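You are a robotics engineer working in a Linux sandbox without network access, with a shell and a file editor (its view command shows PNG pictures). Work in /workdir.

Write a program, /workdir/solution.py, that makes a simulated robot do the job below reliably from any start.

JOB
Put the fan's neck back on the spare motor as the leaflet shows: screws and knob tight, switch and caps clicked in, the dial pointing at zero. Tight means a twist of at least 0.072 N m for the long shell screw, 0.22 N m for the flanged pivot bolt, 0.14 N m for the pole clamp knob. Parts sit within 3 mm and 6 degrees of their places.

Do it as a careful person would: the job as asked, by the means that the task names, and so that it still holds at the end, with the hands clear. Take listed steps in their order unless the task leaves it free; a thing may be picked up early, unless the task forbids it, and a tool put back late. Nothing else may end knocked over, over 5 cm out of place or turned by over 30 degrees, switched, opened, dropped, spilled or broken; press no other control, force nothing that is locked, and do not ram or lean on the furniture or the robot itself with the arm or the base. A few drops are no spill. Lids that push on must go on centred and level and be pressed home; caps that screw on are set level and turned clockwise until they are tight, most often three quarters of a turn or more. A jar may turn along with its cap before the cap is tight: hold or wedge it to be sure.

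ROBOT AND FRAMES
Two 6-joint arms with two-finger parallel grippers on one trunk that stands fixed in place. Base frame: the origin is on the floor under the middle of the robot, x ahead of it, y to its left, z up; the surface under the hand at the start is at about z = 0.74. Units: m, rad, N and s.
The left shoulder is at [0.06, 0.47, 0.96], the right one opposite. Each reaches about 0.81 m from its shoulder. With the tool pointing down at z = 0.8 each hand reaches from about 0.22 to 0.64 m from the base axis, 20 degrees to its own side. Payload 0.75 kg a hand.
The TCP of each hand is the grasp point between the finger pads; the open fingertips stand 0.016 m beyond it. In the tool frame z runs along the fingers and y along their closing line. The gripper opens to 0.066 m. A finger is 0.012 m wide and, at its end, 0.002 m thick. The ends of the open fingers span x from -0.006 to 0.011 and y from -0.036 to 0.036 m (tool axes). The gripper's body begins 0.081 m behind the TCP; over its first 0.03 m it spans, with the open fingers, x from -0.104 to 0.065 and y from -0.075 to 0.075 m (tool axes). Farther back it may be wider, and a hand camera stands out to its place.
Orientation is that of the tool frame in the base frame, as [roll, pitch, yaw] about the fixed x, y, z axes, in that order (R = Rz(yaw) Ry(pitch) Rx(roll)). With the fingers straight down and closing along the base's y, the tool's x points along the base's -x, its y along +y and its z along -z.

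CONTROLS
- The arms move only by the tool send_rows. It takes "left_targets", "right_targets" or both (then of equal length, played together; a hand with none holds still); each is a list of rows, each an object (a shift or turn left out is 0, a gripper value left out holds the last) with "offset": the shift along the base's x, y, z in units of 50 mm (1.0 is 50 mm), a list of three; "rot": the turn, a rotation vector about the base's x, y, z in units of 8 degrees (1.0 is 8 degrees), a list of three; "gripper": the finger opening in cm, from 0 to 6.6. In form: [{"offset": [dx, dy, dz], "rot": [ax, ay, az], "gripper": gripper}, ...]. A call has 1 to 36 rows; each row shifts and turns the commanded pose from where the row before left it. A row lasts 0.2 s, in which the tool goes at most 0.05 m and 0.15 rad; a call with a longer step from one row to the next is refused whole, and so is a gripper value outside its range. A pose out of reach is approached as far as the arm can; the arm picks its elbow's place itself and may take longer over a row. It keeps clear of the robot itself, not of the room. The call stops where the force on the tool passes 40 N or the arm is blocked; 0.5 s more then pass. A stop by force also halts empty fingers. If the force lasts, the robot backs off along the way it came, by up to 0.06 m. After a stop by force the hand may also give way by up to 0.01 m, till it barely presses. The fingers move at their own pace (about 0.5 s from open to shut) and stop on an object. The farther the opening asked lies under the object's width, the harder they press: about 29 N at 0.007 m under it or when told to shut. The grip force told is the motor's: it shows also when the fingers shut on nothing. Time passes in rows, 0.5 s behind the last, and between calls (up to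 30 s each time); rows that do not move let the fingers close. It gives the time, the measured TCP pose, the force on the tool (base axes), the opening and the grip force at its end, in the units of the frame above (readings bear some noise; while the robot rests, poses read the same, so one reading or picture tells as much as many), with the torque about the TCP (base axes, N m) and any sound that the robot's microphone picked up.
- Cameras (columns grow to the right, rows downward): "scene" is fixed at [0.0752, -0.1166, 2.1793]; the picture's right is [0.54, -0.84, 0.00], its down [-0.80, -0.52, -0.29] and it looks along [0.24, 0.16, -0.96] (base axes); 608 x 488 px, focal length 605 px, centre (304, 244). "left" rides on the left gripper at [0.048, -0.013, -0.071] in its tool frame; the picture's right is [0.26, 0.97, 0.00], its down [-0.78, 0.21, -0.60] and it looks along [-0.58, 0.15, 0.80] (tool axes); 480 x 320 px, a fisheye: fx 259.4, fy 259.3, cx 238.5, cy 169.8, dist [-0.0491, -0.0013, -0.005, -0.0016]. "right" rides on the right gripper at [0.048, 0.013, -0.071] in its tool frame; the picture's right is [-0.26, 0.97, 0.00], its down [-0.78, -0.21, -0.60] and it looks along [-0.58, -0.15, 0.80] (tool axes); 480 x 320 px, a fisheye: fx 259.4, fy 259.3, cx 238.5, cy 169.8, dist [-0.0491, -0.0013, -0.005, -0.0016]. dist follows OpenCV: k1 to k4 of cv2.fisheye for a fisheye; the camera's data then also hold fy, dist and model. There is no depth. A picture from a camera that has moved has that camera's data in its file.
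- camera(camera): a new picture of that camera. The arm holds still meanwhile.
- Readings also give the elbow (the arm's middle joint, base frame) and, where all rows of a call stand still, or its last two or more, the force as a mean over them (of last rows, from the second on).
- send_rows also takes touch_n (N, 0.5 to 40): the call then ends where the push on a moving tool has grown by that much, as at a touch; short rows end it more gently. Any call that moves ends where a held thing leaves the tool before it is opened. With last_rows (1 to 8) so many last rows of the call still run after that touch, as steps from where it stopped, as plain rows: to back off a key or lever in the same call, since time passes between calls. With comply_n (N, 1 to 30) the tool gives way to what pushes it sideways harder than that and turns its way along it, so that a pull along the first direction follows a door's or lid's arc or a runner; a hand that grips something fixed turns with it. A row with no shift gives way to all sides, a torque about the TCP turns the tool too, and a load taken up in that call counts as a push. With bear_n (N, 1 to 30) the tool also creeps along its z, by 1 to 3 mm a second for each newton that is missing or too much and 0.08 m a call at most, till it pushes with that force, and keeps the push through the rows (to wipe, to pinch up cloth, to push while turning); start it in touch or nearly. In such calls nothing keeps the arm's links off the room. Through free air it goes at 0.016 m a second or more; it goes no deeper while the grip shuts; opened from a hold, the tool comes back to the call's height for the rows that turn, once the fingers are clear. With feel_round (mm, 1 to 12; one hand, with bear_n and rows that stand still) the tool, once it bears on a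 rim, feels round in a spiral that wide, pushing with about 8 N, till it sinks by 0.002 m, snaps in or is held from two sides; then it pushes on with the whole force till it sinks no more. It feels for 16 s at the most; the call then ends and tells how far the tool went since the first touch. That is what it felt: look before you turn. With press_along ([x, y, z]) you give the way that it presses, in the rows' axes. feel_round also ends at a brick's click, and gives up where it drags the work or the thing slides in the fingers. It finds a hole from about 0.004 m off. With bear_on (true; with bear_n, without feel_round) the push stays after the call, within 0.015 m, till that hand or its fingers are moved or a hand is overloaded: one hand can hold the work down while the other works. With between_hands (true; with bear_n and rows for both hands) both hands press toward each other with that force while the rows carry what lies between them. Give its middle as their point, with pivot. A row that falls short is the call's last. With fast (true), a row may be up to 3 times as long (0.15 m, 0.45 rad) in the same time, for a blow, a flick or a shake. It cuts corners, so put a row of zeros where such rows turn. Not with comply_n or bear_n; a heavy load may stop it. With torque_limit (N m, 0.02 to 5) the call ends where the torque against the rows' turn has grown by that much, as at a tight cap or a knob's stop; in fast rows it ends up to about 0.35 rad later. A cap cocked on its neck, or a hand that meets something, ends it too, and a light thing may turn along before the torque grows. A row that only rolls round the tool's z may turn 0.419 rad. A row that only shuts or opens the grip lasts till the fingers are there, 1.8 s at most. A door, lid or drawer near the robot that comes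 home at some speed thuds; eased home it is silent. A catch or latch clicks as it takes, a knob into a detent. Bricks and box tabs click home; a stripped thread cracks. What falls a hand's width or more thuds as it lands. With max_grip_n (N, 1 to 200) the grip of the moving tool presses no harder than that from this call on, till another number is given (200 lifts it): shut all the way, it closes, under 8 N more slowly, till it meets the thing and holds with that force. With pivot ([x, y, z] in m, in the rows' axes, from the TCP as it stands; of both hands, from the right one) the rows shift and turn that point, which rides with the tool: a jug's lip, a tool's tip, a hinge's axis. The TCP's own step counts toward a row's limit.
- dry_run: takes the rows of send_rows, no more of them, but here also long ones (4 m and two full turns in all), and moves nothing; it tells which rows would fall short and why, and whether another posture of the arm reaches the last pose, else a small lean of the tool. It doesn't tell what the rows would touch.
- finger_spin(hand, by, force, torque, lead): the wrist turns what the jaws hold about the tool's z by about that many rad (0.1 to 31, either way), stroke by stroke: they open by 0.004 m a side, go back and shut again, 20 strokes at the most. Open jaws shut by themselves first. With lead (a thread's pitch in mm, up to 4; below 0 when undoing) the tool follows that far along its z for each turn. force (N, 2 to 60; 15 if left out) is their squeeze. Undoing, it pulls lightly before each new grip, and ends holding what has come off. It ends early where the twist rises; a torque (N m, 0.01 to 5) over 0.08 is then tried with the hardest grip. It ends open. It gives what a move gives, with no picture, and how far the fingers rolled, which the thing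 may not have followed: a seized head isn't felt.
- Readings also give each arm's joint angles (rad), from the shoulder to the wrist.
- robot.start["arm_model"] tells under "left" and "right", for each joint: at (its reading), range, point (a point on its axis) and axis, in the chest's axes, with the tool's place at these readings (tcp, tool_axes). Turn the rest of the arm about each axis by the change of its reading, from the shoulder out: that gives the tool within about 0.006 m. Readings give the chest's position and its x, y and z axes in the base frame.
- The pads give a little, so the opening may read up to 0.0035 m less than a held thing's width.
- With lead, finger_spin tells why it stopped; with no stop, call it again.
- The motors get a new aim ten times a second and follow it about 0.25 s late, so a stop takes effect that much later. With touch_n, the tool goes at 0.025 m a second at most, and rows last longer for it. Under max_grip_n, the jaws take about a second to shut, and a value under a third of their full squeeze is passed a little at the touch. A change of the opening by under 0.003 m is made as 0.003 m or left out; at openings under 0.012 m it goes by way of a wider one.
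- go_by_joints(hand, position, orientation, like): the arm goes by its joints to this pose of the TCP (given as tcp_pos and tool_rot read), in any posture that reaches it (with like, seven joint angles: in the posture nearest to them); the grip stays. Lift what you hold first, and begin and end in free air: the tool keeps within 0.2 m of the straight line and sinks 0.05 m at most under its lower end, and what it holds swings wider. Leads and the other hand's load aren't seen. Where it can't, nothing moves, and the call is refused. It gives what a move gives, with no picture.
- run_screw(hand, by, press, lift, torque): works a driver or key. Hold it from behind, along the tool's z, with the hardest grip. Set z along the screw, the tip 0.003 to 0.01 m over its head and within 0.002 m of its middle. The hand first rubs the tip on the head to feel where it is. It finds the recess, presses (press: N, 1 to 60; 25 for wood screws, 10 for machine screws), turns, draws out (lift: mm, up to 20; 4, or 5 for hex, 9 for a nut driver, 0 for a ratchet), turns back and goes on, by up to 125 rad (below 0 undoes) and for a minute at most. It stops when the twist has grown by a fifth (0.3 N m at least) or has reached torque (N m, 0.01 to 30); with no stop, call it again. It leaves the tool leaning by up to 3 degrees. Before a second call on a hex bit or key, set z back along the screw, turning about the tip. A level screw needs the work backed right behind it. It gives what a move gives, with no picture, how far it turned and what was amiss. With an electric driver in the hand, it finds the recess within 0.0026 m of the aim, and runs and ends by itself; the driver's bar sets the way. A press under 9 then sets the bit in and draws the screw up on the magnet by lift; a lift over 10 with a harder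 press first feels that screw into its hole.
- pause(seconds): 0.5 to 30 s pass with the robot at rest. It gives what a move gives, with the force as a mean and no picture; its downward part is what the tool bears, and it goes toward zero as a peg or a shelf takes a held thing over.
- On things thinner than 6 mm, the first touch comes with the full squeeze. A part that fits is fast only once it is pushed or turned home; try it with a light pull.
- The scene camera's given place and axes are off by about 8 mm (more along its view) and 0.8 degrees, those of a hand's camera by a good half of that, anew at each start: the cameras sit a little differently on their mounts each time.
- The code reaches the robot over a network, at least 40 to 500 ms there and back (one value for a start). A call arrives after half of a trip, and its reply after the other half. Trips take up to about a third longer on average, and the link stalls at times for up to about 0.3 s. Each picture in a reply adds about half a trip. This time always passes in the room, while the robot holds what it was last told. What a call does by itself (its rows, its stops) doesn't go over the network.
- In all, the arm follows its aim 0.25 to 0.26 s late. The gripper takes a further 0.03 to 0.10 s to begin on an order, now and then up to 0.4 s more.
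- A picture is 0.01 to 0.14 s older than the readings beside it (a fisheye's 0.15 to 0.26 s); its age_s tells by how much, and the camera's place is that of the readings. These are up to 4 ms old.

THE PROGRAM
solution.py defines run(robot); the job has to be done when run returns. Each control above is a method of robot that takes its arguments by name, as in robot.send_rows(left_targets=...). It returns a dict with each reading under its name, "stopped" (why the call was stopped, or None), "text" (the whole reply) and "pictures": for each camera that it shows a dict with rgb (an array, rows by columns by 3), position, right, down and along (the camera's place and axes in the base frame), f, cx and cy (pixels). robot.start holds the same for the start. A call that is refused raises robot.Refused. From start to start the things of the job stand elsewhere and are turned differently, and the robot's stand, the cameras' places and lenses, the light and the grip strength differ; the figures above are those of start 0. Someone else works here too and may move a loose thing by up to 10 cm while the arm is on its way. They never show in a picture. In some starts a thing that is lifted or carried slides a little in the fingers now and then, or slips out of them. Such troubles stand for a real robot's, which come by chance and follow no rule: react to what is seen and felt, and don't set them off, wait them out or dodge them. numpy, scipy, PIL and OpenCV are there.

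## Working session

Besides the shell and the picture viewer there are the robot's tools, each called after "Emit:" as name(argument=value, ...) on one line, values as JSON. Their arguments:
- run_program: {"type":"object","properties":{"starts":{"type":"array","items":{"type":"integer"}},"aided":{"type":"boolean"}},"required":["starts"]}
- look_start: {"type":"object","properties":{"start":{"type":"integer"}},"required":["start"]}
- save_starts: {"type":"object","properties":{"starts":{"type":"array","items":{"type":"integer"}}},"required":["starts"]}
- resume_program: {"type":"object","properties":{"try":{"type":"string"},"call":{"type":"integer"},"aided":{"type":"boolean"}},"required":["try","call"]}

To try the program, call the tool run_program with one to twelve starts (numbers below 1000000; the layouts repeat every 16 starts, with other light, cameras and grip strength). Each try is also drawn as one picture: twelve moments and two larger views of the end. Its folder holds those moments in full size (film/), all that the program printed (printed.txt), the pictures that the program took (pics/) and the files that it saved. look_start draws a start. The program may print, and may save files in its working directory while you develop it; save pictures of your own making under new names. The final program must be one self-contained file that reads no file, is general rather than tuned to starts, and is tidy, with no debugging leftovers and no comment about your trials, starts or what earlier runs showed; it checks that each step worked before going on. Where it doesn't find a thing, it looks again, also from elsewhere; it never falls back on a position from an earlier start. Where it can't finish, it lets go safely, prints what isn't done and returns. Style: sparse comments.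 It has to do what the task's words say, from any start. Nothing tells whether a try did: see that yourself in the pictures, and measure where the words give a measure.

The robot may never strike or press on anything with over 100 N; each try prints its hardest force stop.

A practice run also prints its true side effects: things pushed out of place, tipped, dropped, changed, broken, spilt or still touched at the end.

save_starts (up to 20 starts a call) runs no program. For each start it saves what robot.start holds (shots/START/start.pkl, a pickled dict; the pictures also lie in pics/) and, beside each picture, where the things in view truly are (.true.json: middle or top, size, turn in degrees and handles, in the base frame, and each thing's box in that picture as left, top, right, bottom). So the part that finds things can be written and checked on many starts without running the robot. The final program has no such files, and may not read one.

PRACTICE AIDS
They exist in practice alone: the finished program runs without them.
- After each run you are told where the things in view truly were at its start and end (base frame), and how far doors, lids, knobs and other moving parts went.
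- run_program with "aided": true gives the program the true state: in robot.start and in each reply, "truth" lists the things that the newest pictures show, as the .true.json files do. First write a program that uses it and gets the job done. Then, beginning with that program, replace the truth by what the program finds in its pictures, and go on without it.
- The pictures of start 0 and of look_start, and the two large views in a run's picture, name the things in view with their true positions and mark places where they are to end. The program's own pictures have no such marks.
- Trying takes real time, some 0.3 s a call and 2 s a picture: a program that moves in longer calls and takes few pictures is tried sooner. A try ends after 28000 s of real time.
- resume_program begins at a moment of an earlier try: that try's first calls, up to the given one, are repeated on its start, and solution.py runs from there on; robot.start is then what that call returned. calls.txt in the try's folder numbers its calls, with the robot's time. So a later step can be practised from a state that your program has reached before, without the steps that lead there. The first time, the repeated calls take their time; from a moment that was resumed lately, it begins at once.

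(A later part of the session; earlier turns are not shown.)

```bash
cd /workdir; cat src/d_arm.py
```

```text
# ---------------------------------------------------------------- an arm

DOWN = turn(EY, 180)
PAD = np.array([3.0, 0, 13.0]) * MM
TIP = np.array([0, 0, 15.4]) * MM
WIDEST = 66 * MM
REACH = 0.6
# A joint hangs by SAG, trails its aim by PLAY in the way it last moved, and gives by 1 / STIFFNESS under a torque.
SAG = np.array([0, 20.0, 8.0, 0, 1.0, 0]) * 1e-3
PLAY = np.array([2.5, 15.0, 6.0, 3.0, 3.5, 3.0]) * 1e-3
TICK = 1.6e-3
STIFFNESS = np.array([200.0, 430, 430, 100, 100, 50])
# Doubt about the arm's base, its joints' zeros and the camera's mount.
DOUBT = np.r_[np.array([20, 20, 7]) * MM, np.array([0.4, 0.4, 2, 0.6, 0.6, 0.6, 2.5, 2.5, 2.5]) * DEG, [3.5 * MM] * 3, [0.45 * DEG] * 3]
FINGERS = {side: finger_shape(side) for side in (1, -1)}
FAT_FINGERS = {side: finger_shape(side, 0.9) for side in (1, -1)}


class Trouble(Exception):
    """A step went otherwise than planned."""


def spun(axis, angles):
    """Rotations about one coordinate axis, as a stack of poses."""
    i, j = (axis + 1) % 3, (axis + 2) % 3
    T = np.zeros(np.shape(angles) + (4, 4)) + np.eye(4)
    T[..., i, i] = T[..., j, j] = np.cos(angles)
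    T[..., j, i] = np.sin(angles)
    T[..., i, j] = -T[..., j, i]
    return T


def small_log(T):
    w = [T[..., 2, 1] - T[..., 1, 2], T[..., 0, 2] - T[..., 2, 0], T[..., 1, 0] - T[..., 0, 1]]
    return np.concatenate([T[..., :3, 3], np.stack(w, -1) / 2], -1)


def lifted(T, height):
    return pose(EZ * height) @ T


def between(A, B, share):
    return pose(A[:3, 3] + share * (B[:3, 3] - A[:3, 3]), rot(share * rotvec(B[:3, :3] @ A[:3, :3].T)) @ A[:3, :3])


class Arm:
    """Kinematics, calibration and motion. Poses are true ones; joint values are as the motors read them."""

    def __init__(self, robot, side):
        self.robot, self.side = robot, side
        model, chest = robot.start["arm_model"][side], np.array(robot.start["chest position"])
        self.shoulder, elbow, wrist = np.array(model["point"])[[1, 3, 5]] + chest
        tool = pose(model["tcp"] + chest, np.array(model["tool_axes"]).T)
        self.links = norm(elbow - self.shoulder), norm(wrist - elbow), norm(tool[:3, 3] - wrist)
        self.forget()
        real = [0, 1, 3, 4, 5, 6]
        q = self.nominal_joints(tool)
        self.signs = np.sign((self.jacobian(q)[3:].T * np.array(model["axis"])[real]).sum(1))
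        self.zeros = q - self.signs * np.array(model["at"])[real]
        self.limits = np.sort(self.zeros + self.signs * np.array(model["range"])[real].T, 0) + [[0.05], [-0.05]]
        self.read(robot.start)
        self.lens = Picture(robot.start["pictures"][side])
        self.mount = inv(self.nominal(self.q)) @ self.lens.T
        self.aim, self.way, self.lag = self.q, np.zeros(6), -SAG
        self.held, self.grasp = None, None

    # kinematics

    def chain(self, q):
        """Frames at the elbow, the wrist and the tool."""
        upper, fore, hand = (pose(EX * length) for length in self.links)
        elbow = pose(self.shoulder) @ spun(2, q[..., 0]) @ spun(1, q[..., 1]) @ upper
        wrist = elbow @ spun(1, q[..., 2]) @ fore
        return elbow, wrist, wrist @ spun(0, q[..., 3]) @ spun(1, q[..., 4]) @ spun(0, q[..., 5]) @ (hand @ spun(1, np.pi / 2))

    def nominal(self, q):
        return self.chain(q)[2]

    def nominal_joints(self, T):
        upper, fore, hand = self.links
        v = T[..., :3, 3] - hand * T[..., :3, 2] - self.shoulder
        waist = np.arctan2(v[..., 1], v[..., 0])
        elbow = np.arccos(np.clip(((v * v).sum(-1) - upper ** 2 - fore ** 2) / (2 * upper * fore), -1, 1))
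        shoulder = -np.arctan2(v[..., 2], np.hypot(v[..., 0], v[..., 1])) - np.arctan2(fore * np.sin(elbow), upper + fore * np.cos(elbow))
        M = spun(1, -shoulder - elbow) @ spun(2, -waist) @ T @ spun(1, -np.pi / 2)
        wrist = np.arctan2(M[..., 1, 0], -M[..., 2, 0]), np.arccos(np.clip(M[..., 0, 0], -1, 1)), np.arctan2(M[..., 0, 1], M[..., 0, 2])
        return np.stack([waist, shoulder, elbow, *wrist], -1)

    def base(self, errors):
        return pose(self.shoulder) @ exp(errors[:6]) @ pose(-self.shoulder)

    def true(self, q, errors=None):
        errors = self.errors if errors is None else errors
        return self.base(errors) @ self.nominal(q + errors[6:12])

    def joints(self, T):
        return self.nominal_joints(inv(self.base(self.errors)) @ T) - self.errors[6:12]

    def stretch(self, q):
        upper, fore, _ = self.links
        return np.sqrt(upper ** 2 + fore ** 2 + 2 * upper * fore * np.cos(q[..., 2]))

    def allows(self, q):
        within = ((q > self.limits[0]) & (q < self.limits[1])).all(-1)
        return within & (self.stretch(q) < REACH) & (self.stretch(q) > 0.17) & (q[..., 4] > 0.2) & (np.abs(q[..., [0, 3]]) < 1.9).all(-1)

    def jacobian(self, q, point=(0, 0, 0)):
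        """How a point of the tool moves and turns with each joint, in the room's axes."""
        T = self.true(q + np.vstack([np.zeros(6), np.eye(6) * 1e-6])) @ pose(point)
        return adjoint(pose(R=T[0, :3, :3])) @ small_log(inv(T[0]) @ T[1:]).T / 1e-6

    @property
    def tool(self):
        return self.true(self.q)

    # calibration

    def forget(self):
        self.errors, self.doubt, self.sightings = np.zeros(18), np.diag(DOUBT ** 2), []

    def eye(self, q, errors=None):
        """The camera's pose in the room, or without joint values in the tool's frame."""
        errors = self.errors if errors is None else errors
        mount = self.mount @ exp(errors[12:])
        return mount if q is None else self.true(q, errors) @ mount

    def eye_jacobian(self, q):
        back = np.linalg.inv(self.eye(q))
        return np.stack([small_log(back @ self.eye(q, self.errors + e)) for e in np.eye(18) * 1e-6], -1) / 1e-6

    def compare(self, picture, shape, T, others, carried=False, **search):
        """Fits a shape whose pose T is known, in the room or on the tool, within the doubt about the camera."""
        A, J = adjoint(inv(T) @ picture.T), self.eye_jacobian(None if carried else picture.q)
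        return Fit(shape, T, A @ (2 * J @ self.doubt @ J.T + spread(0.4, 0.12)) @ A.T, [picture], others, **search)

    def learn(self, picture, T, fit, carried=False):
        """Takes a good fit as a measurement of where the camera truly is."""
        if fit.count < 60 or fit.score < 0.27:
            return False
        q, A = None if carried else picture.q, adjoint(inv(fit.T) @ picture.T)
        information = 0.3 * A.T @ fit.information @ A
        information = np.linalg.solve(np.eye(6) + information @ spread(0.15, 0.05), information)
        self.sightings.append((q, self.eye(q) @ inv(picture.T) @ T @ inv(fit.T) @ picture.T, information))
        self.calibrate()
        self.place(picture)
        return True

    def recentre(self):
        """Shifts and turns all sightings so that the arm's base stands at its own place; returns that change."""
        change = inv(self.base(self.errors * np.isin(range(18), (0, 1, 5))))
        self.sightings = [(q, T if q is None else change @ T, information) for q, T, information in self.sightings]
        self.calibrate()
        return change

    def calibrate(self):
        groups = [[s for s in self.sightings if (s[0] is None) == carried] for carried in (False, True)]
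        for _ in range(3):
            H, b = np.diag(DOUBT ** -2), -self.errors / DOUBT ** 2
            for group in filter(None, groups):
                q, seen, information = zip(*group)
                q = None if q[0] is None else np.array(q)
                miss = small_log(np.linalg.inv(self.eye(q)) @ np.array(seen))
                J = np.broadcast_to(self.eye_jacobian(q), (len(miss), 6, 18))
                chi = np.einsum("ni,nij,nj->n", miss, information, miss)
                weighted = J.transpose(0, 2, 1) @ (np.array(information) / np.sqrt(1 + chi / 8)[:, None, None])
                H, b = H + (weighted @ J).sum(0), b + (weighted @ miss[..., None]).sum(0)[:, 0]
            self.doubt = np.linalg.inv(H)
            self.errors = self.errors + self.doubt @ b

    def place(self, picture):
        picture.T = self.eye(picture.q)
        back = inv(self.eye(None))
        picture.blockers[:2] = [(FAT_FINGERS[s], back @ pose(EY * s * picture.width / 2)) for s in (1, -1)]

    def picture(self):
        picture = Picture(self.robot.camera(camera=self.side)["pictures"][self.side])
        picture.q, picture.width, picture.arm = self.q, self.width, self
        self.place(picture)
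        return picture

    def sight_fingers(self, picture):
        solids = [Hull(s.corners / MM + [0, side * picture.width / MM / 2, 0], i == 0)
                  for side in (1, -1) for i, s in enumerate(FINGERS[side].solids)]
        picture.blockers = []
        fit = self.compare(picture, Shape(solids), self.true(picture.q), [], carried=True, **WIDE_SEARCH)
        self.learn(picture, self.true(picture.q), fit, carried=True)
        self.place(picture)
        return fit

    # motion

    def read(self, reply):
        self.q = self.zeros + self.signs * np.delete(reply[self.side + "_joint angles"], 2)
        self.width = reply[self.side + "_width"]
        self.force, self.torque = np.array(reply[self.side + "_contact_force"]), np.array(reply[self.side + "_ft_torque"])
        self.told = reply.get("text", "")

    def aim_for(self, q, way=0):
        """The aim under which the joints come to rest at q, having moved a given way; the shoulder's load grows with reach."""
        load = np.ones(6)
        load[1] = (self.links[0] * np.cos(q[1]) + self.links[1] * np.cos(q[1] + q[2])) / 0.48
        return q + (self.lag + PLAY * way) * load

    def jump(self, q):
        """Goes by the joints, after which the aim is known exactly, whereas rows let it drift."""
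        T = self.nominal(q)
        angles = np.arctan2(T[2, 1], T[2, 2]), -np.arcsin(T[2, 0]), np.arctan2(T[1, 0], T[0, 0])
        like = np.insert((q - self.zeros) * self.signs, 2, 0)
        self.moved(q, self.robot.go_by_joints(hand=self.side, position=T[:3, 3].tolist(), orientation=np.array(angles).tolist(),
                                              like=like.tolist()))

    def moved(self, aim, reply):
        self.read(reply)
        self.aim = aim
        if reply["stopped"]:
            self.aim, self.way = self.q, np.zeros(6)
            raise Trouble(f"the {self.side} arm was stopped")

    def play(self, aims, opening=None, **limits):
        """Sends joint aims as rows."""
        for first in range(0, len(aims), 36):
            part = np.array(aims[first:first + 36])
            T = self.nominal(np.vstack([self.aim, part]))
            rows = [{"offset": ((B[:3, 3] - A[:3, 3]) / 0.05).round(9).tolist(),
                     "rot": (rotvec(B[:3, :3] @ A[:3, :3].T) / (8 * DEG)).round(9).tolist()} for A, B in zip(T, T[1:])]
            if opening is not None:
                rows[0]["gripper"] = float(np.clip(opening * 100, 0, 6.6))
            self.moved(part[-1], self.robot.send_rows(**{self.side + "_targets": rows}, **limits))

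    def follow(self, path, opening=None, rest=0, free=True):
        """Moves the joints along a path. In free air, what they fall short by is made up for in later moves."""
        aims, start = [], self.q
        for before, q in zip([start, *path], path):
            self.way = np.clip(self.way + (q - before) / 0.0005, -1, 1)
            aims.append(self.aim_for(q, self.way))
        self.play(aims + aims[-1:] * rest, opening)
        if free:
            short = (path[-1] - self.q) * (np.abs(self.q - start) > 0.006)
            self.lag = np.clip(self.lag + 0.2 * short, -SAG - PLAY, -SAG + PLAY)

    def nudge(self, step, relax=False):
        """A small step of some joints; one that sticks gets a further tick each time. Relaxed, the others don't creep."""
        way = np.sign(step)
        change = way * np.maximum(way * (self.aim_for(self.q + step, 0.85 * way) - self.aim), TICK)
        if relax:
            change = np.where(way, change, self.aim_for(self.q) - self.aim)
        self.way = np.where(way, way, self.way * (not relax))
        try:
            self.jump(self.aim + change)
        except self.robot.Refused as e:
            note("refused", e)
            self.play([self.aim + change])

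    def grip(self, opening):
        self.play([self.aim], opening)

    def paced(self, a, b):
        """A straight way in joint space, cut into rows."""
        shares = np.linspace(0, 1, 41)
        T = self.nominal(a + shares[:, None] * (b - a))
        steps = small_log(np.linalg.inv(T[:-1]) @ T[1:])
        time = np.r_[0, np.cumsum(np.maximum(np.linalg.norm(steps[:, :3], axis=1) / 0.032, np.linalg.norm(steps[:, 3:], axis=1) / 0.1))]
        return list(a + np.interp(np.linspace(0, time[-1], int(time[-1]) + 2)[1:], time, shares)[:, None] * (b - a))

    def glide(self, T, pace=6 * MM, **how):
        """Moves the tool in a straight line."""
        start = self.tool
        way = log(inv(start) @ T)
        n = 1 + int(max(norm(way[:3]) / pace, norm(way[3:]) / 0.08))
        path = self.joints(np.array([between(start, T, (i + 1) / n) for i in range(n)]))
        if (self.stretch(path) > REACH + 4 * MM).any() or np.abs(np.diff([self.q, *path], axis=0)).max() > 1:
            raise Trouble("that lies out of reach")
        self.follow(list(path), **how)

    def settle(self, T, point=PAD, within=0.45 * MM, height=None, tries=9):
        """Sets the wrist so that the shoulder alone, in going down, takes a point of the tool to its place in T.

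        With a tolerance for the height, the elbow takes it there instead, which it does in finer steps.
        """
        joints = [1 if height is None else 2, 3, 4, 5]
        for left in range(tries, -1, -1):
            miss = apply(T, point) - apply(self.tool, point)
            twist = rotvec(T[:3, :3] @ self.tool[:3, :3].T)[2]
            J = self.jacobian(self.q, point)[[0, 1, 2, 5]]
            if height is not None and abs(miss[2]) < height:
                miss[2] = 0
            step, A = np.zeros(6), J[:, joints]
            step[joints] = np.linalg.solve(A.T @ A + 0.01 ** 2 * np.eye(4), A.T @ np.r_[miss, twist])
            off = np.abs(step) * np.r_[0, 0, 0, np.linalg.norm(J[:2, 3:5], axis=0), 0.045] / within
            off[2] = 0 if height is None else abs(miss[2]) / height
            if off.max() < 1 or not left:
                return
            step *= off >= 1
            if 0 < abs(step[3]) < 0.005:
                step[0], step[3] = step[3] * (J[:2, 3] @ J[:2, 0]) / (J[:2, 0] @ J[:2, 0]), 0
            self.nudge(step, relax=True)

    def height(self, T, point=PAD):
        return (apply(self.tool, point) - apply(T, point))[2]

    def bears(self):
        return self.force[2] > 8

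    def dip(self, T, point=PAD):
        """Lowers the tool by the shoulder till it bears or is down at T; tells how far above T it is then."""
        for _ in range(14):
            left = self.height(T, point)
            if left < 0.6 * MM or self.bears():
                break
            self.nudge(np.eye(6)[1] * min(left, 3 * MM) / -self.jacobian(self.q, point)[2, 1])
            note("sink", self, T, point)
        return self.height(T, point)
```

```bash
cd /workdir; cat src/h_search.py
```

```text
# ---------------------------------------------------------------- looking for things

HIGH_VIEWS = ((0.33, 0.20, -10, 15), (0.42, 0.36, -80, 10), (0.50, 0.22, -150, 25), (0.33, 0.06, 40, 10))


def lattice(low, high, step):
    """Points on the table, rows along x and columns along y."""
    x, y = np.meshgrid(np.arange(low[0], high[0], step), np.arange(low[1], high[1], step), indexing="ij")
    return np.stack([x, y, np.full(x.shape, TABLE)], -1)


def pointing(T, pictures):
    """The dial's pose, turned so that its x axis lies along the white stripe."""
    turns = spun(2, np.arange(0, 360, 3) * DEG)
    spokes = (T @ turns @ np.array([[r * MM, 0, 23 * MM, 1] for r in (6, 8, 10, 12, 14)]).T).transpose(0, 2, 1)[..., :3]
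    brightness = np.zeros(len(turns))
    for picture in pictures:
        uv = picture.project(apply(inv(picture.T), spokes)).astype("f4")
        blue = cv2.remap(picture.rgb, uv, None, cv2.INTER_LINEAR)[..., 2].astype(float)
        brightness += np.median(blue - np.maximum(np.roll(blue, 7, 0), np.roll(blue, -7, 0)), 1)
    return T @ turns[brightness.argmax()]


def template(shape, rest):
    """Points in a resting shape, and points of free air beside it; thin limbs get more than their share."""
    step = np.clip(shape.radius / 20, 1.2 * MM, 2.5 * MM)
    corners = apply(rest, list(itertools.product(*zip(shape.low, shape.high))))
    plan = lattice(corners.min(0) - 9 * MM, corners.max(0) + 9 * MM, step) * [1, 1, 0]
    points = plan[:, :, None] + np.arange(step / 2, corners[:, 2].max(), step)[:, None] * EZ
    solid = shape.distance(apply(inv(rest), points)) < 0
    aside = ndimage.distance_transform_edt(~solid.any(2))[..., None] * step
    beside = (aside > 3.5 * MM) & (ndimage.distance_transform_edt(~solid) * step < 7.5 * MM)
    bulk = ndimage.gaussian_filter(solid * 1.0, 4 * MM / step)
    order = np.random.default_rng(0).exponential(size=solid.shape) * np.where(solid, bulk, 1)
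    return [points[where][order[where].argsort()[:int(4000 * shape.radius)]] for where in (solid, beside)]


@functools.cache
def templates(part):
    rests = [pose(apply(rest, part.shape.middle) * [-1, -1, 0]) @ rest for rest in part.rests]
    return [(rest, template(part.shape, rest)) for rest in rests]


class Volume:
    """Voxels over the table, with the share to which pictures show something there, its redness and its brightness."""

    STEP, LEVELS = 2.5 * MM, 30

    def __init__(self, ground, pictures, wood, things):
        self.ground, self.views = ground, []
        for picture in pictures:
            depth = picture.depth_map(wood, things)
            _, bare, far = picture.pixels(ground[::4, ::4].reshape(-1, 3), depth)
            if len(far) > 30:
                self.views.append((picture, depth, picture.tints(bare)))
        rough = self.sample(ground[::2, ::2, None] + np.array([3, 10, 20])[:, None] * MM * EZ)[..., 0].max(-1)
        rough = cv2.resize(rough, None, fx=2, fy=2)[:ground.shape[0], :ground.shape[1]]
        near = ndimage.distance_transform_edt(rough < 0.2) * self.STEP + (ground[..., 2] > TABLE + 47 * MM)
        self.places = np.c_[np.argwhere(near < 10 * MM), ((ground[near < 10 * MM, 2] - TABLE) / self.STEP).round().astype(int)]
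        feet = ground[near < 16 * MM] * [1, 1, 0] + TABLE * EZ
        self.voxels = np.zeros((*ground.shape[:2], self.LEVELS, 3), "f4")
        self.voxels[near < 16 * MM] = self.sample(feet[:, None] + (np.arange(self.LEVELS)[:, None] + 0.5) * self.STEP * EZ, 0.4)

    def sample(self, points, unseen=0.0):
        flat = points.reshape(-1, 3)
        sums, weights = np.zeros((len(flat), 3), "f4"), np.full(len(flat), 0.03, "f4")
        sums[:, 0] = weights * (1 - unseen) ** 2
        for picture, depth, tints in self.views:
            ids, pixels, far = picture.pixels(flat, depth)
            values, weight = tints[pixels], np.minimum(0.22 / far, 1) ** 3
            values[:, 0] = (1 - values[:, 0]) ** 2
            sums[ids] += values * weight[:, None]
            weights[ids] += weight
        sums /= weights[:, None]
        sums[:, 0] = 1 - np.sqrt(sums[:, 0])
        return sums.reshape(points.shape)

    def merits(self, part, points):
        """For each place, how well a template laid there agrees with what shows."""
        strides = np.array([self.voxels.shape[1] * self.LEVELS, self.LEVELS, 1])
        voxels, places = self.voxels.reshape(-1, 3), (self.places @ strides)[:, None]
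        inner, outer = (np.floor(p / self.STEP + [0.5, 0.5, 0]).astype(int) @ strides for p in points)
        first = voxels.take(places + inner[:16], 0, mode="clip").mean(1)
        merits = 1 / (1 + (((first[:, 1:] - part.colour) / [0.3, 1.5]) ** 2).sum(1) ** 2)
        likely = merits * first[:, 0] > 0.15
        inside, outside = (voxels.take(3 * (places[likely] + offsets), mode="clip").mean(1) for offsets in (inner, outer))
        merits[likely] *= inside - outside
        return merits * likely

    def guesses(self, part, count):
        """The likeliest poses of a part in each way that it can rest, each with its template."""
        for rest, points in templates(part) if len(self.places) else ():
            fold = part.fold if abs(rest[2, 2]) > 0.99 else 1
            yaws = np.arange(0, 360 / fold, 15 if part.shape.radius < 0.05 else 6)
            merits = np.array([self.merits(part, [apply(turn(EZ, yaw), p) for p in points]) for yaw in yaws])
            least = max(0.1, 0.35 * merits.max())
            for _ in range(count):
                i, j = np.unravel_index(merits.argmax(), merits.shape)
                near = np.linalg.norm(self.places[:, :2] - self.places[j, :2], axis=1) * self.STEP < max(part.shape.radius, 22 * MM)
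                for opposite in range(1 + (fold == 1)):
                    if opposite:
                        i, j = np.unravel_index((merits * near * (np.abs(wrap(yaws - yaws[i])) > 70)[:, None]).argmax(), merits.shape)
                    if merits[i, j] > least:
                        yield pose(self.ground[tuple(self.places[j, :2])]) @ turn(EZ, yaws[i]) @ rest, [apply(inv(rest), p) for p in points]
                merits[:, near] = 0

    def showing(self, point, count=4):
        """The pictures that show a point from nearest."""
        found = [p for p, depth, _ in self.views if len(p.pixels(point[None], depth)[0])]
        return sorted(found, key=lambda p: norm(p.T[:3, 3] - point))[:count]


class Search(Hands):
    def register(self, arm, pictures):
        """Finds the cradle in an arm's first pictures and calibrates the arm on it; tells whether they agree."""
        if self.bench.T is None:
            guesses = [pose(p) for p in lattice((0.43, -0.02), (0.56, 0.41), 0.06).reshape(-1, 3)]
        else:
            guesses = [self.bench.T @ shift(x, y) for x, y in ((0, 0), (30, 0), (-30, 0), (0, 30), (0, -30))]
        for yaw in (0, -12, 12, -24, 24):
            fits = [(arm.compare(p, self.bench.shape, T @ turn(EZ, yaw), [], **WIDE_SEARCH), p) for p in pictures for T in guesses]
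            fit, best = max(fits, key=lambda found: (found[0].score - 0.2) * found[0].count ** 0.5)
            note("register", fit.score, fit.count, np.array(sorted([f.score * 100 for f, _ in fits if f.count > 100])[::-1]))
            if fit.score > 0.3 and fit.count > 150:
                break
        else:
            return False
        first = self.bench.T is None
        if first:
            self.bench.T = pose([*fit.T[:2, 3], TABLE]) @ turn(EZ, heading(fit.T[:3, 0]))
        agreed = arm.learn(best, self.bench.T, fit) + sum(self.sight_bench(p) for p in pictures if p is not best)
        for _ in range(3 * first):
            self.bench.T = arm.recentre() @ self.bench.T
        return agreed >= 3

    def volume(self, pictures, low, high):
        return Volume(self.floor(lattice(low, high, Volume.STEP)), pictures, (self.wood, self.bench.T), self.things())

    def find_leaflet(self, pictures):
        """Slides the leaflet's foot about till it covers no wood and has wood before and beside it."""
        rough, self.leaflet.T = self.leaflet.T, None
        low = rough[:2, 3] - (0.2, 0.32)
        volume = self.volume(pictures, low, low + (0.36, 0.5))
        covered = volume.sample(volume.ground, 0.5)[..., 0]
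        guesses = np.array([rough @ shift(x, y) @ turn(EZ, a) for x in range(-10, 150, 6) for y in range(-50, 70, 10) for a in range(-16, 17, 2)])
        merits = 0
        for sign, x, y in ((1, -90, -202), (-1, -103, -218)):
            points = np.vstack([line((x, y, 0), (x, 100, 0), 8), line((x, y, 0), (0, y, 0), 8)])[:, :3]
            cells = ((guesses[:, :2, :3] @ points.T + guesses[:, :2, 3:] - low[:, None]) / Volume.STEP).transpose(1, 0, 2)
            merits = merits + sign * ndimage.map_coordinates(covered, cells, order=0, cval=0.5).mean(1)
        note("leaflet", merits.max())
        self.leaflet.T, self.leaflet.sure = guesses[merits.argmax()] if merits.max() > 0.3 else rough, True

    def identify(self, parts, volume):
        """Gives each of the parts the pose that the pictures bear out best, if any."""
        found = []
        for part in parts:
            guesses = list(volume.guesses(part, 3 + 12 // len(parts) if part.shape.radius < 0.05 else 3))
            if part is self.parts["knob"]:
                guesses += [(self.bench.T @ KNOB_HOLE @ turn(EZ, a), template(part.shape, np.eye(4))) for a in (0, 22)]
            for T, (inner, outer) in guesses:
                views = volume.showing(apply(T, part.shape.middle) + 8 * MM * EZ)
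                if part is self.parts["dial"]:
                    T = pointing(T, views)
                fit = Fit(part.shape, T, part.doubt(T, (2.5, 2.5, 0.7), (0.7, 0.7, 10)), views, self.things(), (2, 1))
                if fit.count > 90 and fit.score > 0.17:
                    filled = volume.sample(apply(fit.T, np.vstack([inner, outer])), 0.4)[:, 0]
                    merit = filled[:len(inner)].mean() - filled[len(inner):].mean()
                    found.append(((fit.score - 0.12) * fit.count ** 0.3 + 2 * merit, part, fit, views))
        note("found", found)
        for worth, part, fit, views in sorted(found, key=lambda f: -f[0]):
            if part.T is None and worth > 1.25 and not self.clashes(part, fit.T):
                leaning = Fit(part.shape, fit.T, part.doubt(fit.T, (1.5, 1.5, 2.5), (12, 12, 5)), views, self.things(), (2, 1, 1))
                part.T, part.sure = leaning.T if leaning.score > 1.2 * fit.score else fit.T, worth > 2.1

    def locate(self, pictures, low, high):
        """Looks in a patch of the table for all parts that have no pose: the big ones first, the faint steel ones last."""
        for wanted in ((WHITE,), (BLACK, GREY, RED, BROWN, ORANGE), (STEEL,)):
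            parts, before = [], None
            while parts != before:
                before, parts = parts, [p for p in self.parts.values() if p.T is None and p.colour in wanted]
                if parts and parts != before:
                    self.identify(parts, self.volume(pictures, low, high))

    def find_screws(self, pictures):
        for key, hole in SCREW_HOLES.items():
            part, T = self.parts[key], self.bench.T @ hole
            if part.T is None:
                nearest = sorted(pictures, key=lambda p: norm(p.T[:3, 3] - T[:3, 3]))[:8]
                fit = Fit(part.shape, T, part.doubt(T, 0.7, 0.5), nearest, self.things())
                note("screw", fit.score, fit.count)
                if fit.score > 0.18 and fit.count > 30:
                    part.T, part.sure = T, True

    def clashes(self, part, T):
        """Whether a part at that pose would share its place with another."""
        def covers(a, A, b, B):
            gap = apply(inv(A) @ B, b.middle) - a.middle
            return norm(gap) < 12 * MM or (np.abs(gap) < 0.4 * (a.high - a.low)).all()

        others = [(p.shape, p.T) for p in self.parts.values() if p.T is not None and p.shape.radius < 0.05]
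        return any(covers(part.shape, T, *other) or covers(*other, part.shape, T) for other in others)

    def floor(self, points):
        """The points, moved up or down onto the table or the fixture that stands there."""
        local = apply(inv(self.bench.T), points.reshape(-1, 3)) * [1, 1, 0]
        origin = local.mean(0) + 8 * EZ
        rays = unit(local - origin)
        depth = np.minimum(self.bench.shape.hit(origin, rays), -8 / rays[:, 2])
        return apply(self.bench.T, origin + rays * depth[:, None]).reshape(points.shape)

    def viewpoints(self, low, high, count=220):
        """Pairs of an arm and joint values from which its camera can safely look down on a patch."""
        found = []
        for arm in self.arms:
            draws = self.random.uniform([*low - 0.06, TABLE + 0.08, -np.pi, -0.5, -0.45], [*high + 0.03, TABLE + 0.25, np.pi, 0.8, 0.45], (3000, 6))
            tools = spun(2, draws[:, 3]) @ spun(1, draws[:, 4]) @ spun(0, draws[:, 5]) @ DOWN
            tools[:, :3, 3] = draws[:, :3]
            q = arm.joints(tools)
            q = q[arm.allows(q) & (arm.stretch(q) < REACH - 15 * MM) & (np.abs(q[:, 5]) < 2.6) & (np.abs(q[:, 3]) < 1)][:2 * count]
            if len(q):
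                found += [(arm, v) for v in q[self.clearance(arm, q, WIDEST, self.things(), enough=30 * MM) > 29 * MM][:count]]
        return found

    def coverage(self, arm, q, cells, sharp):
        """How well a picture from there would show each of the cells: fully from the distance `sharp` or nearer."""
        picture = copy.copy(arm.lens)
        picture.q, picture.width, picture.blockers = q, WIDEST, []
        arm.place(picture)
        X, rays = apply(inv(picture.T), cells), cells - picture.T[:3, 3]
        distance = np.linalg.norm(X, axis=1)
        worth = np.minimum((sharp / distance) ** 2, 1) * -rays[:, 2] / distance * picture.inside(picture.project(X), 20) * (distance < 0.42)
        ids = np.flatnonzero(worth)
        for aside in (-6 * MM, 6 * MM):
            worth[ids] *= ~picture.hidden(X[ids] + aside * EX, self.things(self.leaflet))
        return worth

    def tour(self, cells, need, count, sharp):
        """Takes pictures that between them show the cells in need, and lessens the need by what they show."""
        pool = self.viewpoints(cells[need > 0, :2].min(0), cells[need > 0, :2].max(0))
        worths = np.array([self.coverage(arm, q, cells, sharp) for arm, q in pool])
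        eyes = np.array([arm.eye(q)[:3, 3] for arm, q in pool])
        chosen, fresh, pictures = [], np.ones(len(pool)), []
        for _ in range(min(count, len(pool))):
            best = int(((worths @ need + 1e-6) * fresh).argmax())
            chosen.append(pool[best])
            need *= 1 - 0.7 * worths[best]
            fresh = np.minimum(fresh, np.linalg.norm(eyes - eyes[best], axis=1) / 0.1)
        while chosen:
            chosen.sort(key=lambda view: (view[0] is not self.busy, np.abs(view[1] - view[0].q) @ [3, 3, 3, 1, 1, 1]))
            arm, q = chosen.pop(0)
            try:
                self.go(arm, arm.true(q), WIDEST)
            except Trouble as trouble:
                note("TROUBLE", trouble)
            pictures.append(self.look(arm))
        for picture in pictures:
            picture.arm.place(picture)
        return pictures

    def patch(self, middle, size):
        """The corners of a square about a point, cut to the part of the table where things can lie, and cells on it."""
        corners = apply(self.bench.T, np.array([[TOP[0][0], -620, 0], [230, 540, 0]]) * MM)[:, :2]
        middle = np.clip(middle[:2], *corners)
        low, high = np.clip([middle - size, middle + size], *corners)
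        cells = self.floor(lattice(low, high, 0.01 + 0.01 * min(size, 0.6))).reshape(-1, 3)
        return low, high, cells[cells[:, 2] < TABLE + 47 * MM] + 8 * MM * EZ

    def seek(self, wanted, middle, size, count, pictures=()):
        """Looks over a patch till the wanted parts are found, then more closely at whatever else shows there."""
        low, high, cells = self.patch(middle, size)
        need = np.exp(-(np.linalg.norm(cells - middle, axis=1) / size) ** 2)
        pictures = [*pictures, *self.tour(cells, need, count, 0.25)]
        if not self.leaflet.sure:
            self.find_leaflet(pictures)
        for again in (True, True, False):
            for picture in pictures:
                picture.arm.place(picture)
            self.find_screws(pictures)
            self.locate(pictures, low, high)
            doubtful = [part for part in wanted if part.T is None or not part.sure]
            if not again or not doubtful:
                break
            if all(part.T is not None for part in doubtful):
                spots = np.array([apply(part.T, part.shape.middle) + 5 * MM * EZ for part in doubtful])
                pictures += self.tour(spots, np.ones(len(spots)), 1 + len(spots), 0.14)
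                for part in doubtful:
                    part.T = None
                self.locate(pictures, low, high)
                if all(part.T is not None for part in doubtful):
                    break
            unexplained = self.volume(pictures, low, high).voxels[..., 0].max(2)
            index = ((cells[:, :2] - low) / Volume.STEP).T
            need += ndimage.map_coordinates(ndimage.maximum_filter(unexplained, 5), index, order=0) > 0.45
            pictures += self.tour(cells, need, 2 + count // 3, 0.18)
        return all(part.T is not None for part in wanted)

    def regain(self, part):
        """Finds a part that has been moved or dropped, and checks on its loose neighbours."""
        middle = apply(part.T, part.shape.middle)
        for size, count in ((0.14, 3), (0.3, 6), (1.2, 14)):
            low, high, _ = self.patch(middle, size)
            before = {p: p.T for p in self.parts.values()
                      if p.T is not None and not p.fitted and np.all((p.T[:2, 3] > low + 0.03) & (p.T[:2, 3] < high - 0.03))}
            for p in (part, *before):
                p.T = None
            found = self.seek([part], middle, size, count)
            for p, T in before.items():
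                if p.T is None and p is not part:
                    p.T = T
            if found:
                return
        raise Trouble(f"the {part.name} can't be found")

    def survey(self):
        """Calibrates both arms on the cradle and finds all parts."""
        for arm in self.arms:
            arm.jump(self.parked(arm))
        pictures = self.calibrate(self.arms[0], 1) + self.calibrate(self.arms[1], -1)
        self.leaflet.T = self.bench.T @ shift(140, 340)
        self.seek(list(self.parts.values()), apply(self.bench.T, [-0.08, -0.15, 0]), 0.75, 14, pictures)

    def calibrate(self, arm, side):
        known = self.bench.T
        for aside in (0, -0.05, 0.05):
            pictures = []
            for x, y, yaw, lean in HIGH_VIEWS:
                self.go(arm, pose([x, side * (y + aside), TABLE + 0.28]) @ turn(EZ, side * yaw + 400 * aside) @ turn(EY, lean) @ DOWN, WIDEST)
                pictures.append(arm.picture())
                note("fingers", arm.sight_fingers(pictures[-1]).score)
            for picture in pictures:
                arm.place(picture)
            if self.register(arm, pictures):
                return pictures
            arm.forget()
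            self.bench.T = known
        raise Trouble("the cradle with the motor can't be found")
```

```bash
cd /workdir; cat dev/mk.py dev/hooks.py dev/m_aided.py dev/aid.py dev/lib.py dev/t3.py dev/lg.py dev/ov.py dev/ed.py
```

```text
# mk.py main.py "dict(...)"  -> development build ; mk.py final -> plain build
import sys,glob,re
src=re.sub(r'~(?=-?\d)','',''.join(open(f).read() for f in sorted(glob.glob('/workdir/src/[a-y]_*.py'))))
R=lambda f:open('/workdir/dev/'+f).read()
open('/workdir/solution.py','w').write("import os\nos.environ['OPENBLAS_NUM_THREADS']='1'\n"+src+R('aid.py')+R('hooks.py')+'CFG=%s\n'%sys.argv[2]+R(sys.argv[1]))


import pickle,time,os,traceback,re
np.set_printoptions(linewidth=220,suppress=True,precision=1)
cv2.setNumThreads(1)
class Spy:
    def __init__(s,r,n=0): s.r=r; s.start=r.start; s.Refused=r.Refused; s.n=n; s.last=r.start; s.truth=r.start.get('truth'); s.f=open('calls.pkl','wb'); pickle.dump((n,'start',{},r.start),s.f)
    def merge(s,new):
        if new: s.truth=[t for t in s.truth or [] if t['name'] not in [u['name'] for u in new]]+list(new)
    def __getattr__(s,name):
        if name.startswith('__'): raise AttributeError(name)
        def call(**k):
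            r=getattr(s.r,name)(**k); s.n+=1; s.merge(r.get('truth'))
            pickle.dump((s.n,name,k,{a:b for a,b in r.items() if a!='truth' or name=='camera'}),s.f)
            if 'clock' in r:
                s.last=r; t=[l for l in r['text'].split('\n') if l and not re.match(r'(head pan|left_|right_|chest|clock|truth|stops so|left joints allow|right joints allow)',l)]
                if t: say('TEXT',*t)
            return r
        return call
LOGF=None; SPY=None; JOB=None; T0=time.time()
def fmt(v): return ','.join('%.1f'%x for x in np.ravel(v))
def say(*w):
    print(SPY.n,'%.0fs'%SPY.last['clock'],*[fmt(x) if isinstance(x,np.ndarray) else '%.2f'%x if isinstance(x,float) else x for x in w],file=LOGF,flush=True)
def crop(p,part,T,name,others=()):
    X=apply(inv(p.T)@T,part.shape.middle[None]); k=min(6,150/(max(part.shape.radius*1.1,0.03)/norm(X)*260)); c=p.project(X)[0]
    M=np.array([[-k,0,150+k*c[0]],[0,-k,150+k*c[1]]]); im=cv2.warpAffine(p.rgb[:,:,::-1].copy(),M,(300,300),flags=cv2.INTER_CUBIC); E=p.visible(part.shape,T,list(others),3)
    for q in (p.trace(E,T)[0]@M[:,:2].T+M[:,2] if len(E) else ()): cv2.circle(im,tuple(np.round(q*8).astype(int)),5,(255,255,0),-1,cv2.LINE_AA,3)
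    cv2.putText(im,'%d %s'%(SPY.n,name),(3,14),0,0.5,(0,255,0),1); cv2.imwrite('ov/%04d_%s.jpg'%(SPY.n,name.replace(' ','_')),im)
def true_of(part):
    if not SPY.truth: return None
    key=[k for k,p in JOB.parts.items() if p is part][0]; c=[t for t in SPY.truth if NAMES.get(t['name'],'screw' if 'shell screw' in t['name'] else '')==key.rstrip('12')]
    return c
def off_truth(part,T):
    c=true_of(part)
    if not c: return ''
    m=apply(true_bench(SPY.truth)@inv(JOB.bench.T)@T,part.shape.middle); t=min(c,key=lambda t:norm(m-t['centre']))
    return 'est-true %s tilt %.0f/%s yaw %.0f/%s'%(fmt((m-t['centre'])*1000),angle(T[:3,2],EZ),t['tilt'],heading(T[:3,0]),t['yaw'])
def note(what,*a):
    if what in('refine','grasp'):
        part,pics,fit=a[:3]; T=a[3] if len(a)>3 else part.T; m=part.shape.middle
        say(what,part.name,'n',fit.count,'score',fit.score,'moved',(apply(fit.T,m)-apply(T,m))*1000,rotvec(fit.T[:3,:3]@T[:3,:3].T)/DEG,off_truth(part,fit.T))
        crop(pics[-1],part,fit.T,what+' '+part.name,JOB.things(part))
    elif what in('settled','gripped','sink','press','inserted'):
        arm,T,pt=a; d=apply(arm.tool,pt)-apply(T,pt); j=arm.jacobian(arm.q,pt)[:3,1]
        if what=='settled': d[:2]-=j[:2]/j[2]*d[2]
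        if what in('sink','press'): return print('   %s %s Fz%.0f;'%(what[0],fmt(d*1000) if what=='sink' else '%.1f'%((arm.tool[2,3]-TABLE)*1000),arm.force[2]),end='',file=LOGF)
        say(what,d*1000,'rot',rotvec(arm.tool[:3,:3]@T[:3,:3].T)/DEG,'F',arm.force,'w %.1f z %.1f'%(arm.width*1000,(arm.tool[2,3]-TABLE)*1000))
    elif what=='shot': crop(a[0].picture(),a[1],a[1].T,'shot '+a[1].name,JOB.things(a[1]))
    elif what=='snapshot': snapshot(a[0])
    elif what=='stroke':
        arm,part,T=a[:3]; c=true_of(part); t=min(c,key=lambda t:norm(part.T[:3,3]-t['centre'])) if c else {}
        say(what,'q5 %.2f w %.1f Fz %.0f'%(arm.q[5],arm.width*1000,arm.force[2]),(apply(arm.tool,TIP)-apply(T,TIP))*1000,t.get('centre'),t.get('yaw'),*[' '.join('%d'%round(x) for x in v) for v in a[3:]])
    elif what=='picture':
        arm=a[0]
        if CFG.get('extra') and arm.held is not None:
            p=arm.picture(); crop(p,arm.held,arm.tool@arm.grasp,'at '+arm.held.name,JOB.things()); say('held',off_truth(arm.held,arm.tool@arm.grasp))
    else: say(what,*a)
ARMKEYS=('errors','doubt','sightings','aim','way','lag','grasp')
def snapshot(key):
    J=JOB; pickle.dump(dict(n=SPY.n,start=SPY.start,truth=SPY.truth,bench=J.bench.T,parts={k:(p.T,p.sure) for k,p in J.parts.items()},arms=[{k:getattr(a,k) for k in ARMKEYS} for a in J.arms],held=[[k for k,p in J.parts.items() if p is a.held] for a in J.arms]),open('state_%s.pkl'%key,'wb'))
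    say('STEP',key,'real %.0f cpu %.0f'%(time.time()-T0,time.process_time()))
def begin(robot):
    global LOGF,SPY,JOB
    os.makedirs('ov',exist_ok=True); LOGF=open('log.txt','w'); SPY=Spy(robot)
    if CFG.get('state'):
        S=pickle.load(open('/workdir/runs/%s/state_%s.pkl'%CFG['state'],'rb')); SPY.start=S['start']; SPY.n=S['n']; SPY.truth=S.get('truth'); SPY.merge(robot.start.get('truth'))
    JOB=Job(SPY)
    if CFG.get('state'):
        JOB.bench.T=S['bench']
        for k,v in S['parts'].items(): JOB.parts[k].T,JOB.parts[k].sure=v
        for a,d in zip(JOB.arms,S['arms']): a.__dict__.update(d); a.read(robot.start)
        for a,h in zip(JOB.arms,S['held']): a.held=JOB.parts[h[0]] if h else None
    return JOB
def run(robot):
    job=begin(robot)
    try: main(job)
    except Exception: say(traceback.format_exc()); print(traceback.format_exc()[-200:])
    snapshot('end'); SPY.f.close()
def main(job):
    if not CFG.get('state'):
        fill(job,SPY.truth); job.survey(); fill(job,SPY.truth)
        for p in job.pictures: p.arm.place(p)
        for t in SPY.truth:
            k=NAMES.get(t['name'])
            if k and (t['tilt']%180 or k=='knob'):
                part=job.parts[k]; fits=[Fit(part.shape,T,part.doubt(T,1,(1,1,5)),job.pictures,job.things(part),()) for T in [true_pose(t,part,y) for y in range(0,360 if t['tilt']%180 else 45,10)]]
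                f=max(fits,key=lambda f:f.score); part.T=f.T; say('yaw',k,f.score)
    if CFG.get('first'): exec(CFG['first'],globals(),dict(job=job))
    for key in CFG['steps']:
        snapshot(key)
        for i in range(3):
            try: job.fit_part(key); break
            except Trouble as e:
                say('TROUBLE',e)
                if 'where it was' not in str(e):
                    for a in job.arms:
                        if a.held: job.let_go(a)
                        elif a.tool[2,3]<0.9: a.grip(a.width+.012); a.glide(lifted(a.tool,.04))
                    break
                part=job.parts[key]; t=true_of(part)[0]; p=job.arms[0].picture(),job.arms[1].picture()
                part.T=max((Fit(part.shape,T,part.doubt(T,1,(1,1,5)),p,job.things(part),()) for T in [true_pose(t,part,t['yaw']+y) for y in range(0,360 if t['tilt']%180 else 1,10)]),key=lambda f:f.score).T
    if CFG.get('then'): snapshot('then'); exec(CFG['then'],globals(),dict(job=job))


NAMES={'toothed tilt ring':'ring','red fibre washer':'washer','grey pivot cap':'cap','black capacitor':'capacitor','orange terminal block':'terminal','black pole sleeve':'sleeve','rotary speed switch':'switch','pointer dial':'dial','lower neck shell':'lower','upper neck shell':'upper','rubber cord bush':'bush','flanged pivot bolt':'bolt','pole clamp knob':'knob'}
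def true_bench(truth):
    c=[t for t in truth if 'driver' in t['name']][0]['centre']; return pose([0.51+round((c[0]-0.519)*20)/20,0.13+round((c[1]+0.225)*20)/20,TABLE])
def true_pose(t,part,yaw=None):
    k=NAMES.get(t['name'],'screw'); R=turn(EZ,t['yaw'] if yaw is None else yaw)@turn(EY,t['tilt'])
    if k in('lower','upper'): R=R@turn(EZ,90)
    if k=='sleeve': R=turn(EZ,t['yaw']+90)@turn(EY,90)
    return pose(t['centre'])@R@pose(-part.shape.middle)
def fill(room,truth,B=None):
    B0=true_bench(truth); room.bench.T=B=B0 if B is None else B
    for t in truth:
        if t['name'] in NAMES: p=room.parts[NAMES[t['name']]]; p.T=B@inv(B0)@true_pose(t,p)
    room.parts['screw1'].T=B@shift(45,-172,4); room.parts['screw2'].T=B@shift(45,-200,4)
import glob,re,sys,time,pickle,json,os
sys.path.insert(0,'/workdir/dev')
def source(): return re.sub(r'~(?=-?\d)','',''.join(open(f).read() for f in sorted(glob.glob('/workdir/src/[a-y]_*.py'))))
open('/tmp/built.py','w').write(source()); exec(compile(source(),'/tmp/built.py','exec'))
def note(*a): pass
from tl import ld,tagged,grid,lab,show
np.set_printoptions(linewidth=220,suppress=True,precision=2)
class Stub:
    class Refused(Exception): pass
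    def __init__(s,start): s.start=start; s.next=None
    def camera(s,camera): return {'pictures':{camera:s.next}}
def replay(arm,d):
    arm.robot.next=d; arm.width=d['read'][arm.side+'_width']; return arm.picture()
def overlay(p,items,k=2,crop=None,size=None,others=()):
    uv=[p.trace(p.visible(sh,T,[it for j,it in enumerate(items) if j!=i]+list(others),1.5 if k>4 else 3),T)[0] for i,(sh,T) in enumerate(items)]
    uv=np.vstack(uv) if uv else np.zeros((0,2))
    H,W=p.rgb.shape[:2]; c=np.array([(W-1)/2,(H-1)/2]) if crop is None else np.array(crop); size=size or (int(W*k),int(H*k))
    M=np.array([[-k,0,size[0]/2+k*c[0]],[0,-k,size[1]/2+k*c[1]]],float)
    im=cv2.warpAffine(p.rgb[:,:,::-1].copy(),M,size,flags=cv2.INTER_CUBIC)
    for q in uv@M[:,:2].T+M[:,2]: cv2.circle(im,tuple(np.round(q*8).astype(int)),6,(255,255,0),-1,cv2.LINE_AA,3)
    return im
exec(open('/workdir/dev/aid.py').read())
def shot(s):
    d=pickle.load(open(f'/workdir/shots/{s}/start.pkl','rb')); T={}
    for k in ('scene','left','right'):
        for t in json.load(open(f'/workdir/shots/{s}/pics/000_{k}.true.json'))['things']: T[t['name']]=t
    return d,list(T.values())
def calls(run):
    f=open(glob.glob('/workdir/runs/'+run)[0]+'/calls.pkl','rb'); L=[]
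    try:
        while True: L.append(pickle.load(f))
    except (EOFError,pickle.UnpicklingError): return L
def world(run,key='end'):
    """Job with the calibration of a snapshot, and all pictures of the run by call number."""
    d=glob.glob('/workdir/runs/'+run)[0]; S=pickle.load(open(f'{d}/state_{key}.pkl','rb')); job=Job(Stub(S['start'])); job.bench.T=S['bench']
    for k,v in S['parts'].items(): job.parts[k].T,job.parts[k].sure=v
    for a,x in zip(job.arms,S['arms']): a.__dict__.update(x)
    P={}
    for n,name,k,r in calls(run):
        if name=='camera' and k['camera']!='scene':
            a=job.arms[k['camera']=='right']; a.read(last); a.robot.next=r['pictures'][a.side]; P[n]=a.picture(); P[n].truth=r.get('truth')
        elif 'clock' in r: last=r
    return job,P
def zoom(p,X,k,size=(700,700),items=(),others=()): return overlay(p,list(items),k,p.project(apply(inv(p.T),np.array(X))),size,others)
def rec(s):
    job,P=world(f'02[12]_start{s}'); job.truth=pickle.load(open(glob.glob(f'/workdir/runs/02[12]_start{s}')[0]+'/state_end.pkl','rb'))['truth']; return job,list(P.values())
from lib import *
for s in map(int,sys.argv[1:]):
    d,truth=shot(s); room=Room(Stub(d)); fill(room,truth); out=[]; t0=time.time()
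    for k,seat in SEATS.items():
        p=room.parts[k]; S=(room.parts[seat.base] if seat.base else room.bench).T@seat.T; txt=k[:4]+':'
        try:
            for i in range(4):
                if p.T is None: break
                seats=lifted(S,seat.drop)@p.turns
                arm,g,st,via=room.route(p,seats); c,P=room.grip_costs(arm,p,seats if via is None else via,0.004)
                tl=lambda T:round(angle((T@p.grips[g])[:3,2],-EZ)); txt+='%s%d/%d'%(arm.side[0].upper(),tl(st),tl(P[g])); p.T=P[g]
                if via is None: break
        except Trouble: txt+='!!!'
        p.T=S; out.append(txt)
    print(s,*out,'%.1fs'%(time.time()-t0))
# lg.py run from to [exclude-regex]
import sys,re,glob
t=open(glob.glob('/workdir/runs/'+sys.argv[1])[0]+'/log.txt').read(); t=re.sub(r'\d+ \d+s TEXT head pan, tilt: \[[^\]]*\]\n','',t); t=re.sub(r'head pan, tilt: \[[^\]]*\]','',t)
def num(a,end):
    if a.isdigit(): return int(a)
    m=re.search(r'(\d+) \d+s STEP '+a,t); return int(m.group(1)) if m else 99999
a,b=num(sys.argv[2],0),num(sys.argv[3],1); n=0; out=[]
for l in t.split('\n'):
    m=re.search(r'(\d+) \d+s ',l); n=int(m.group(1)) if m else n
    if a<=n<=b and not(len(sys.argv)>4 and re.search(sys.argv[4],l)):
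        s=re.findall(r'   [sp] [^;]*;',l); l=re.sub(r'   [sp] [^;]*;','',l); l=re.sub(r' \d+s ',' ',l,count=1)
        out.append((('[%d]'%len(s)+''.join(x[2:] for x in s[-3:])+' ') if s and 'inserted' in l else '')+l[:170])
print('\n'.join(out[:70]))
# ov.py run [from to] [filter]
import sys,glob,cv2
from tl import *
d=glob.glob('/workdir/runs/'+sys.argv[1]+('' if 'start' in sys.argv[1] else '*'))[0]; a,b=map(int,sys.argv[2:4]) if len(sys.argv)>3 else (0,99999)
import re
F=[f for f in sorted(glob.glob(d+'/ov/*.jpg')) if a<=int(f.split('/')[-1][:4])<=b and (len(sys.argv)<5 or re.search(sys.argv[4],f))][:25]
show(grid([cv2.imread(f) for f in F],min(5,len(F))))
import re
def sub(f,a,b,cnt=1):
    f='/workdir/'+(f if '/' in f else __import__('glob').glob('/workdir/src/'+f+'_*')[0][9:]); s=open(f).read(); assert a in s,('missing',a[:60]); open(f,'w').write(s.replace(a,b) if cnt==0 else s.replace(a,b,cnt))
def put(f,name,text):
    """Replaces the def/class of that name (at the indentation of text)."""
    f='/workdir/'+(f if '/' in f else __import__('glob').glob('/workdir/src/'+f+'_*')[0][9:]); s=open(f).read()
    m=re.search(r'^( *)(def|class) %s\b.*\n(?:(?:\1 .*)?\n)*'%name,s,re.M); assert m,name
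    old=m.group(0); tail=old[len(old.rstrip('\n')):]
    open(f,'w').write(s[:m.start()]+(text.strip('\n')+tail if text.strip() else '')+s[m.end():])
```

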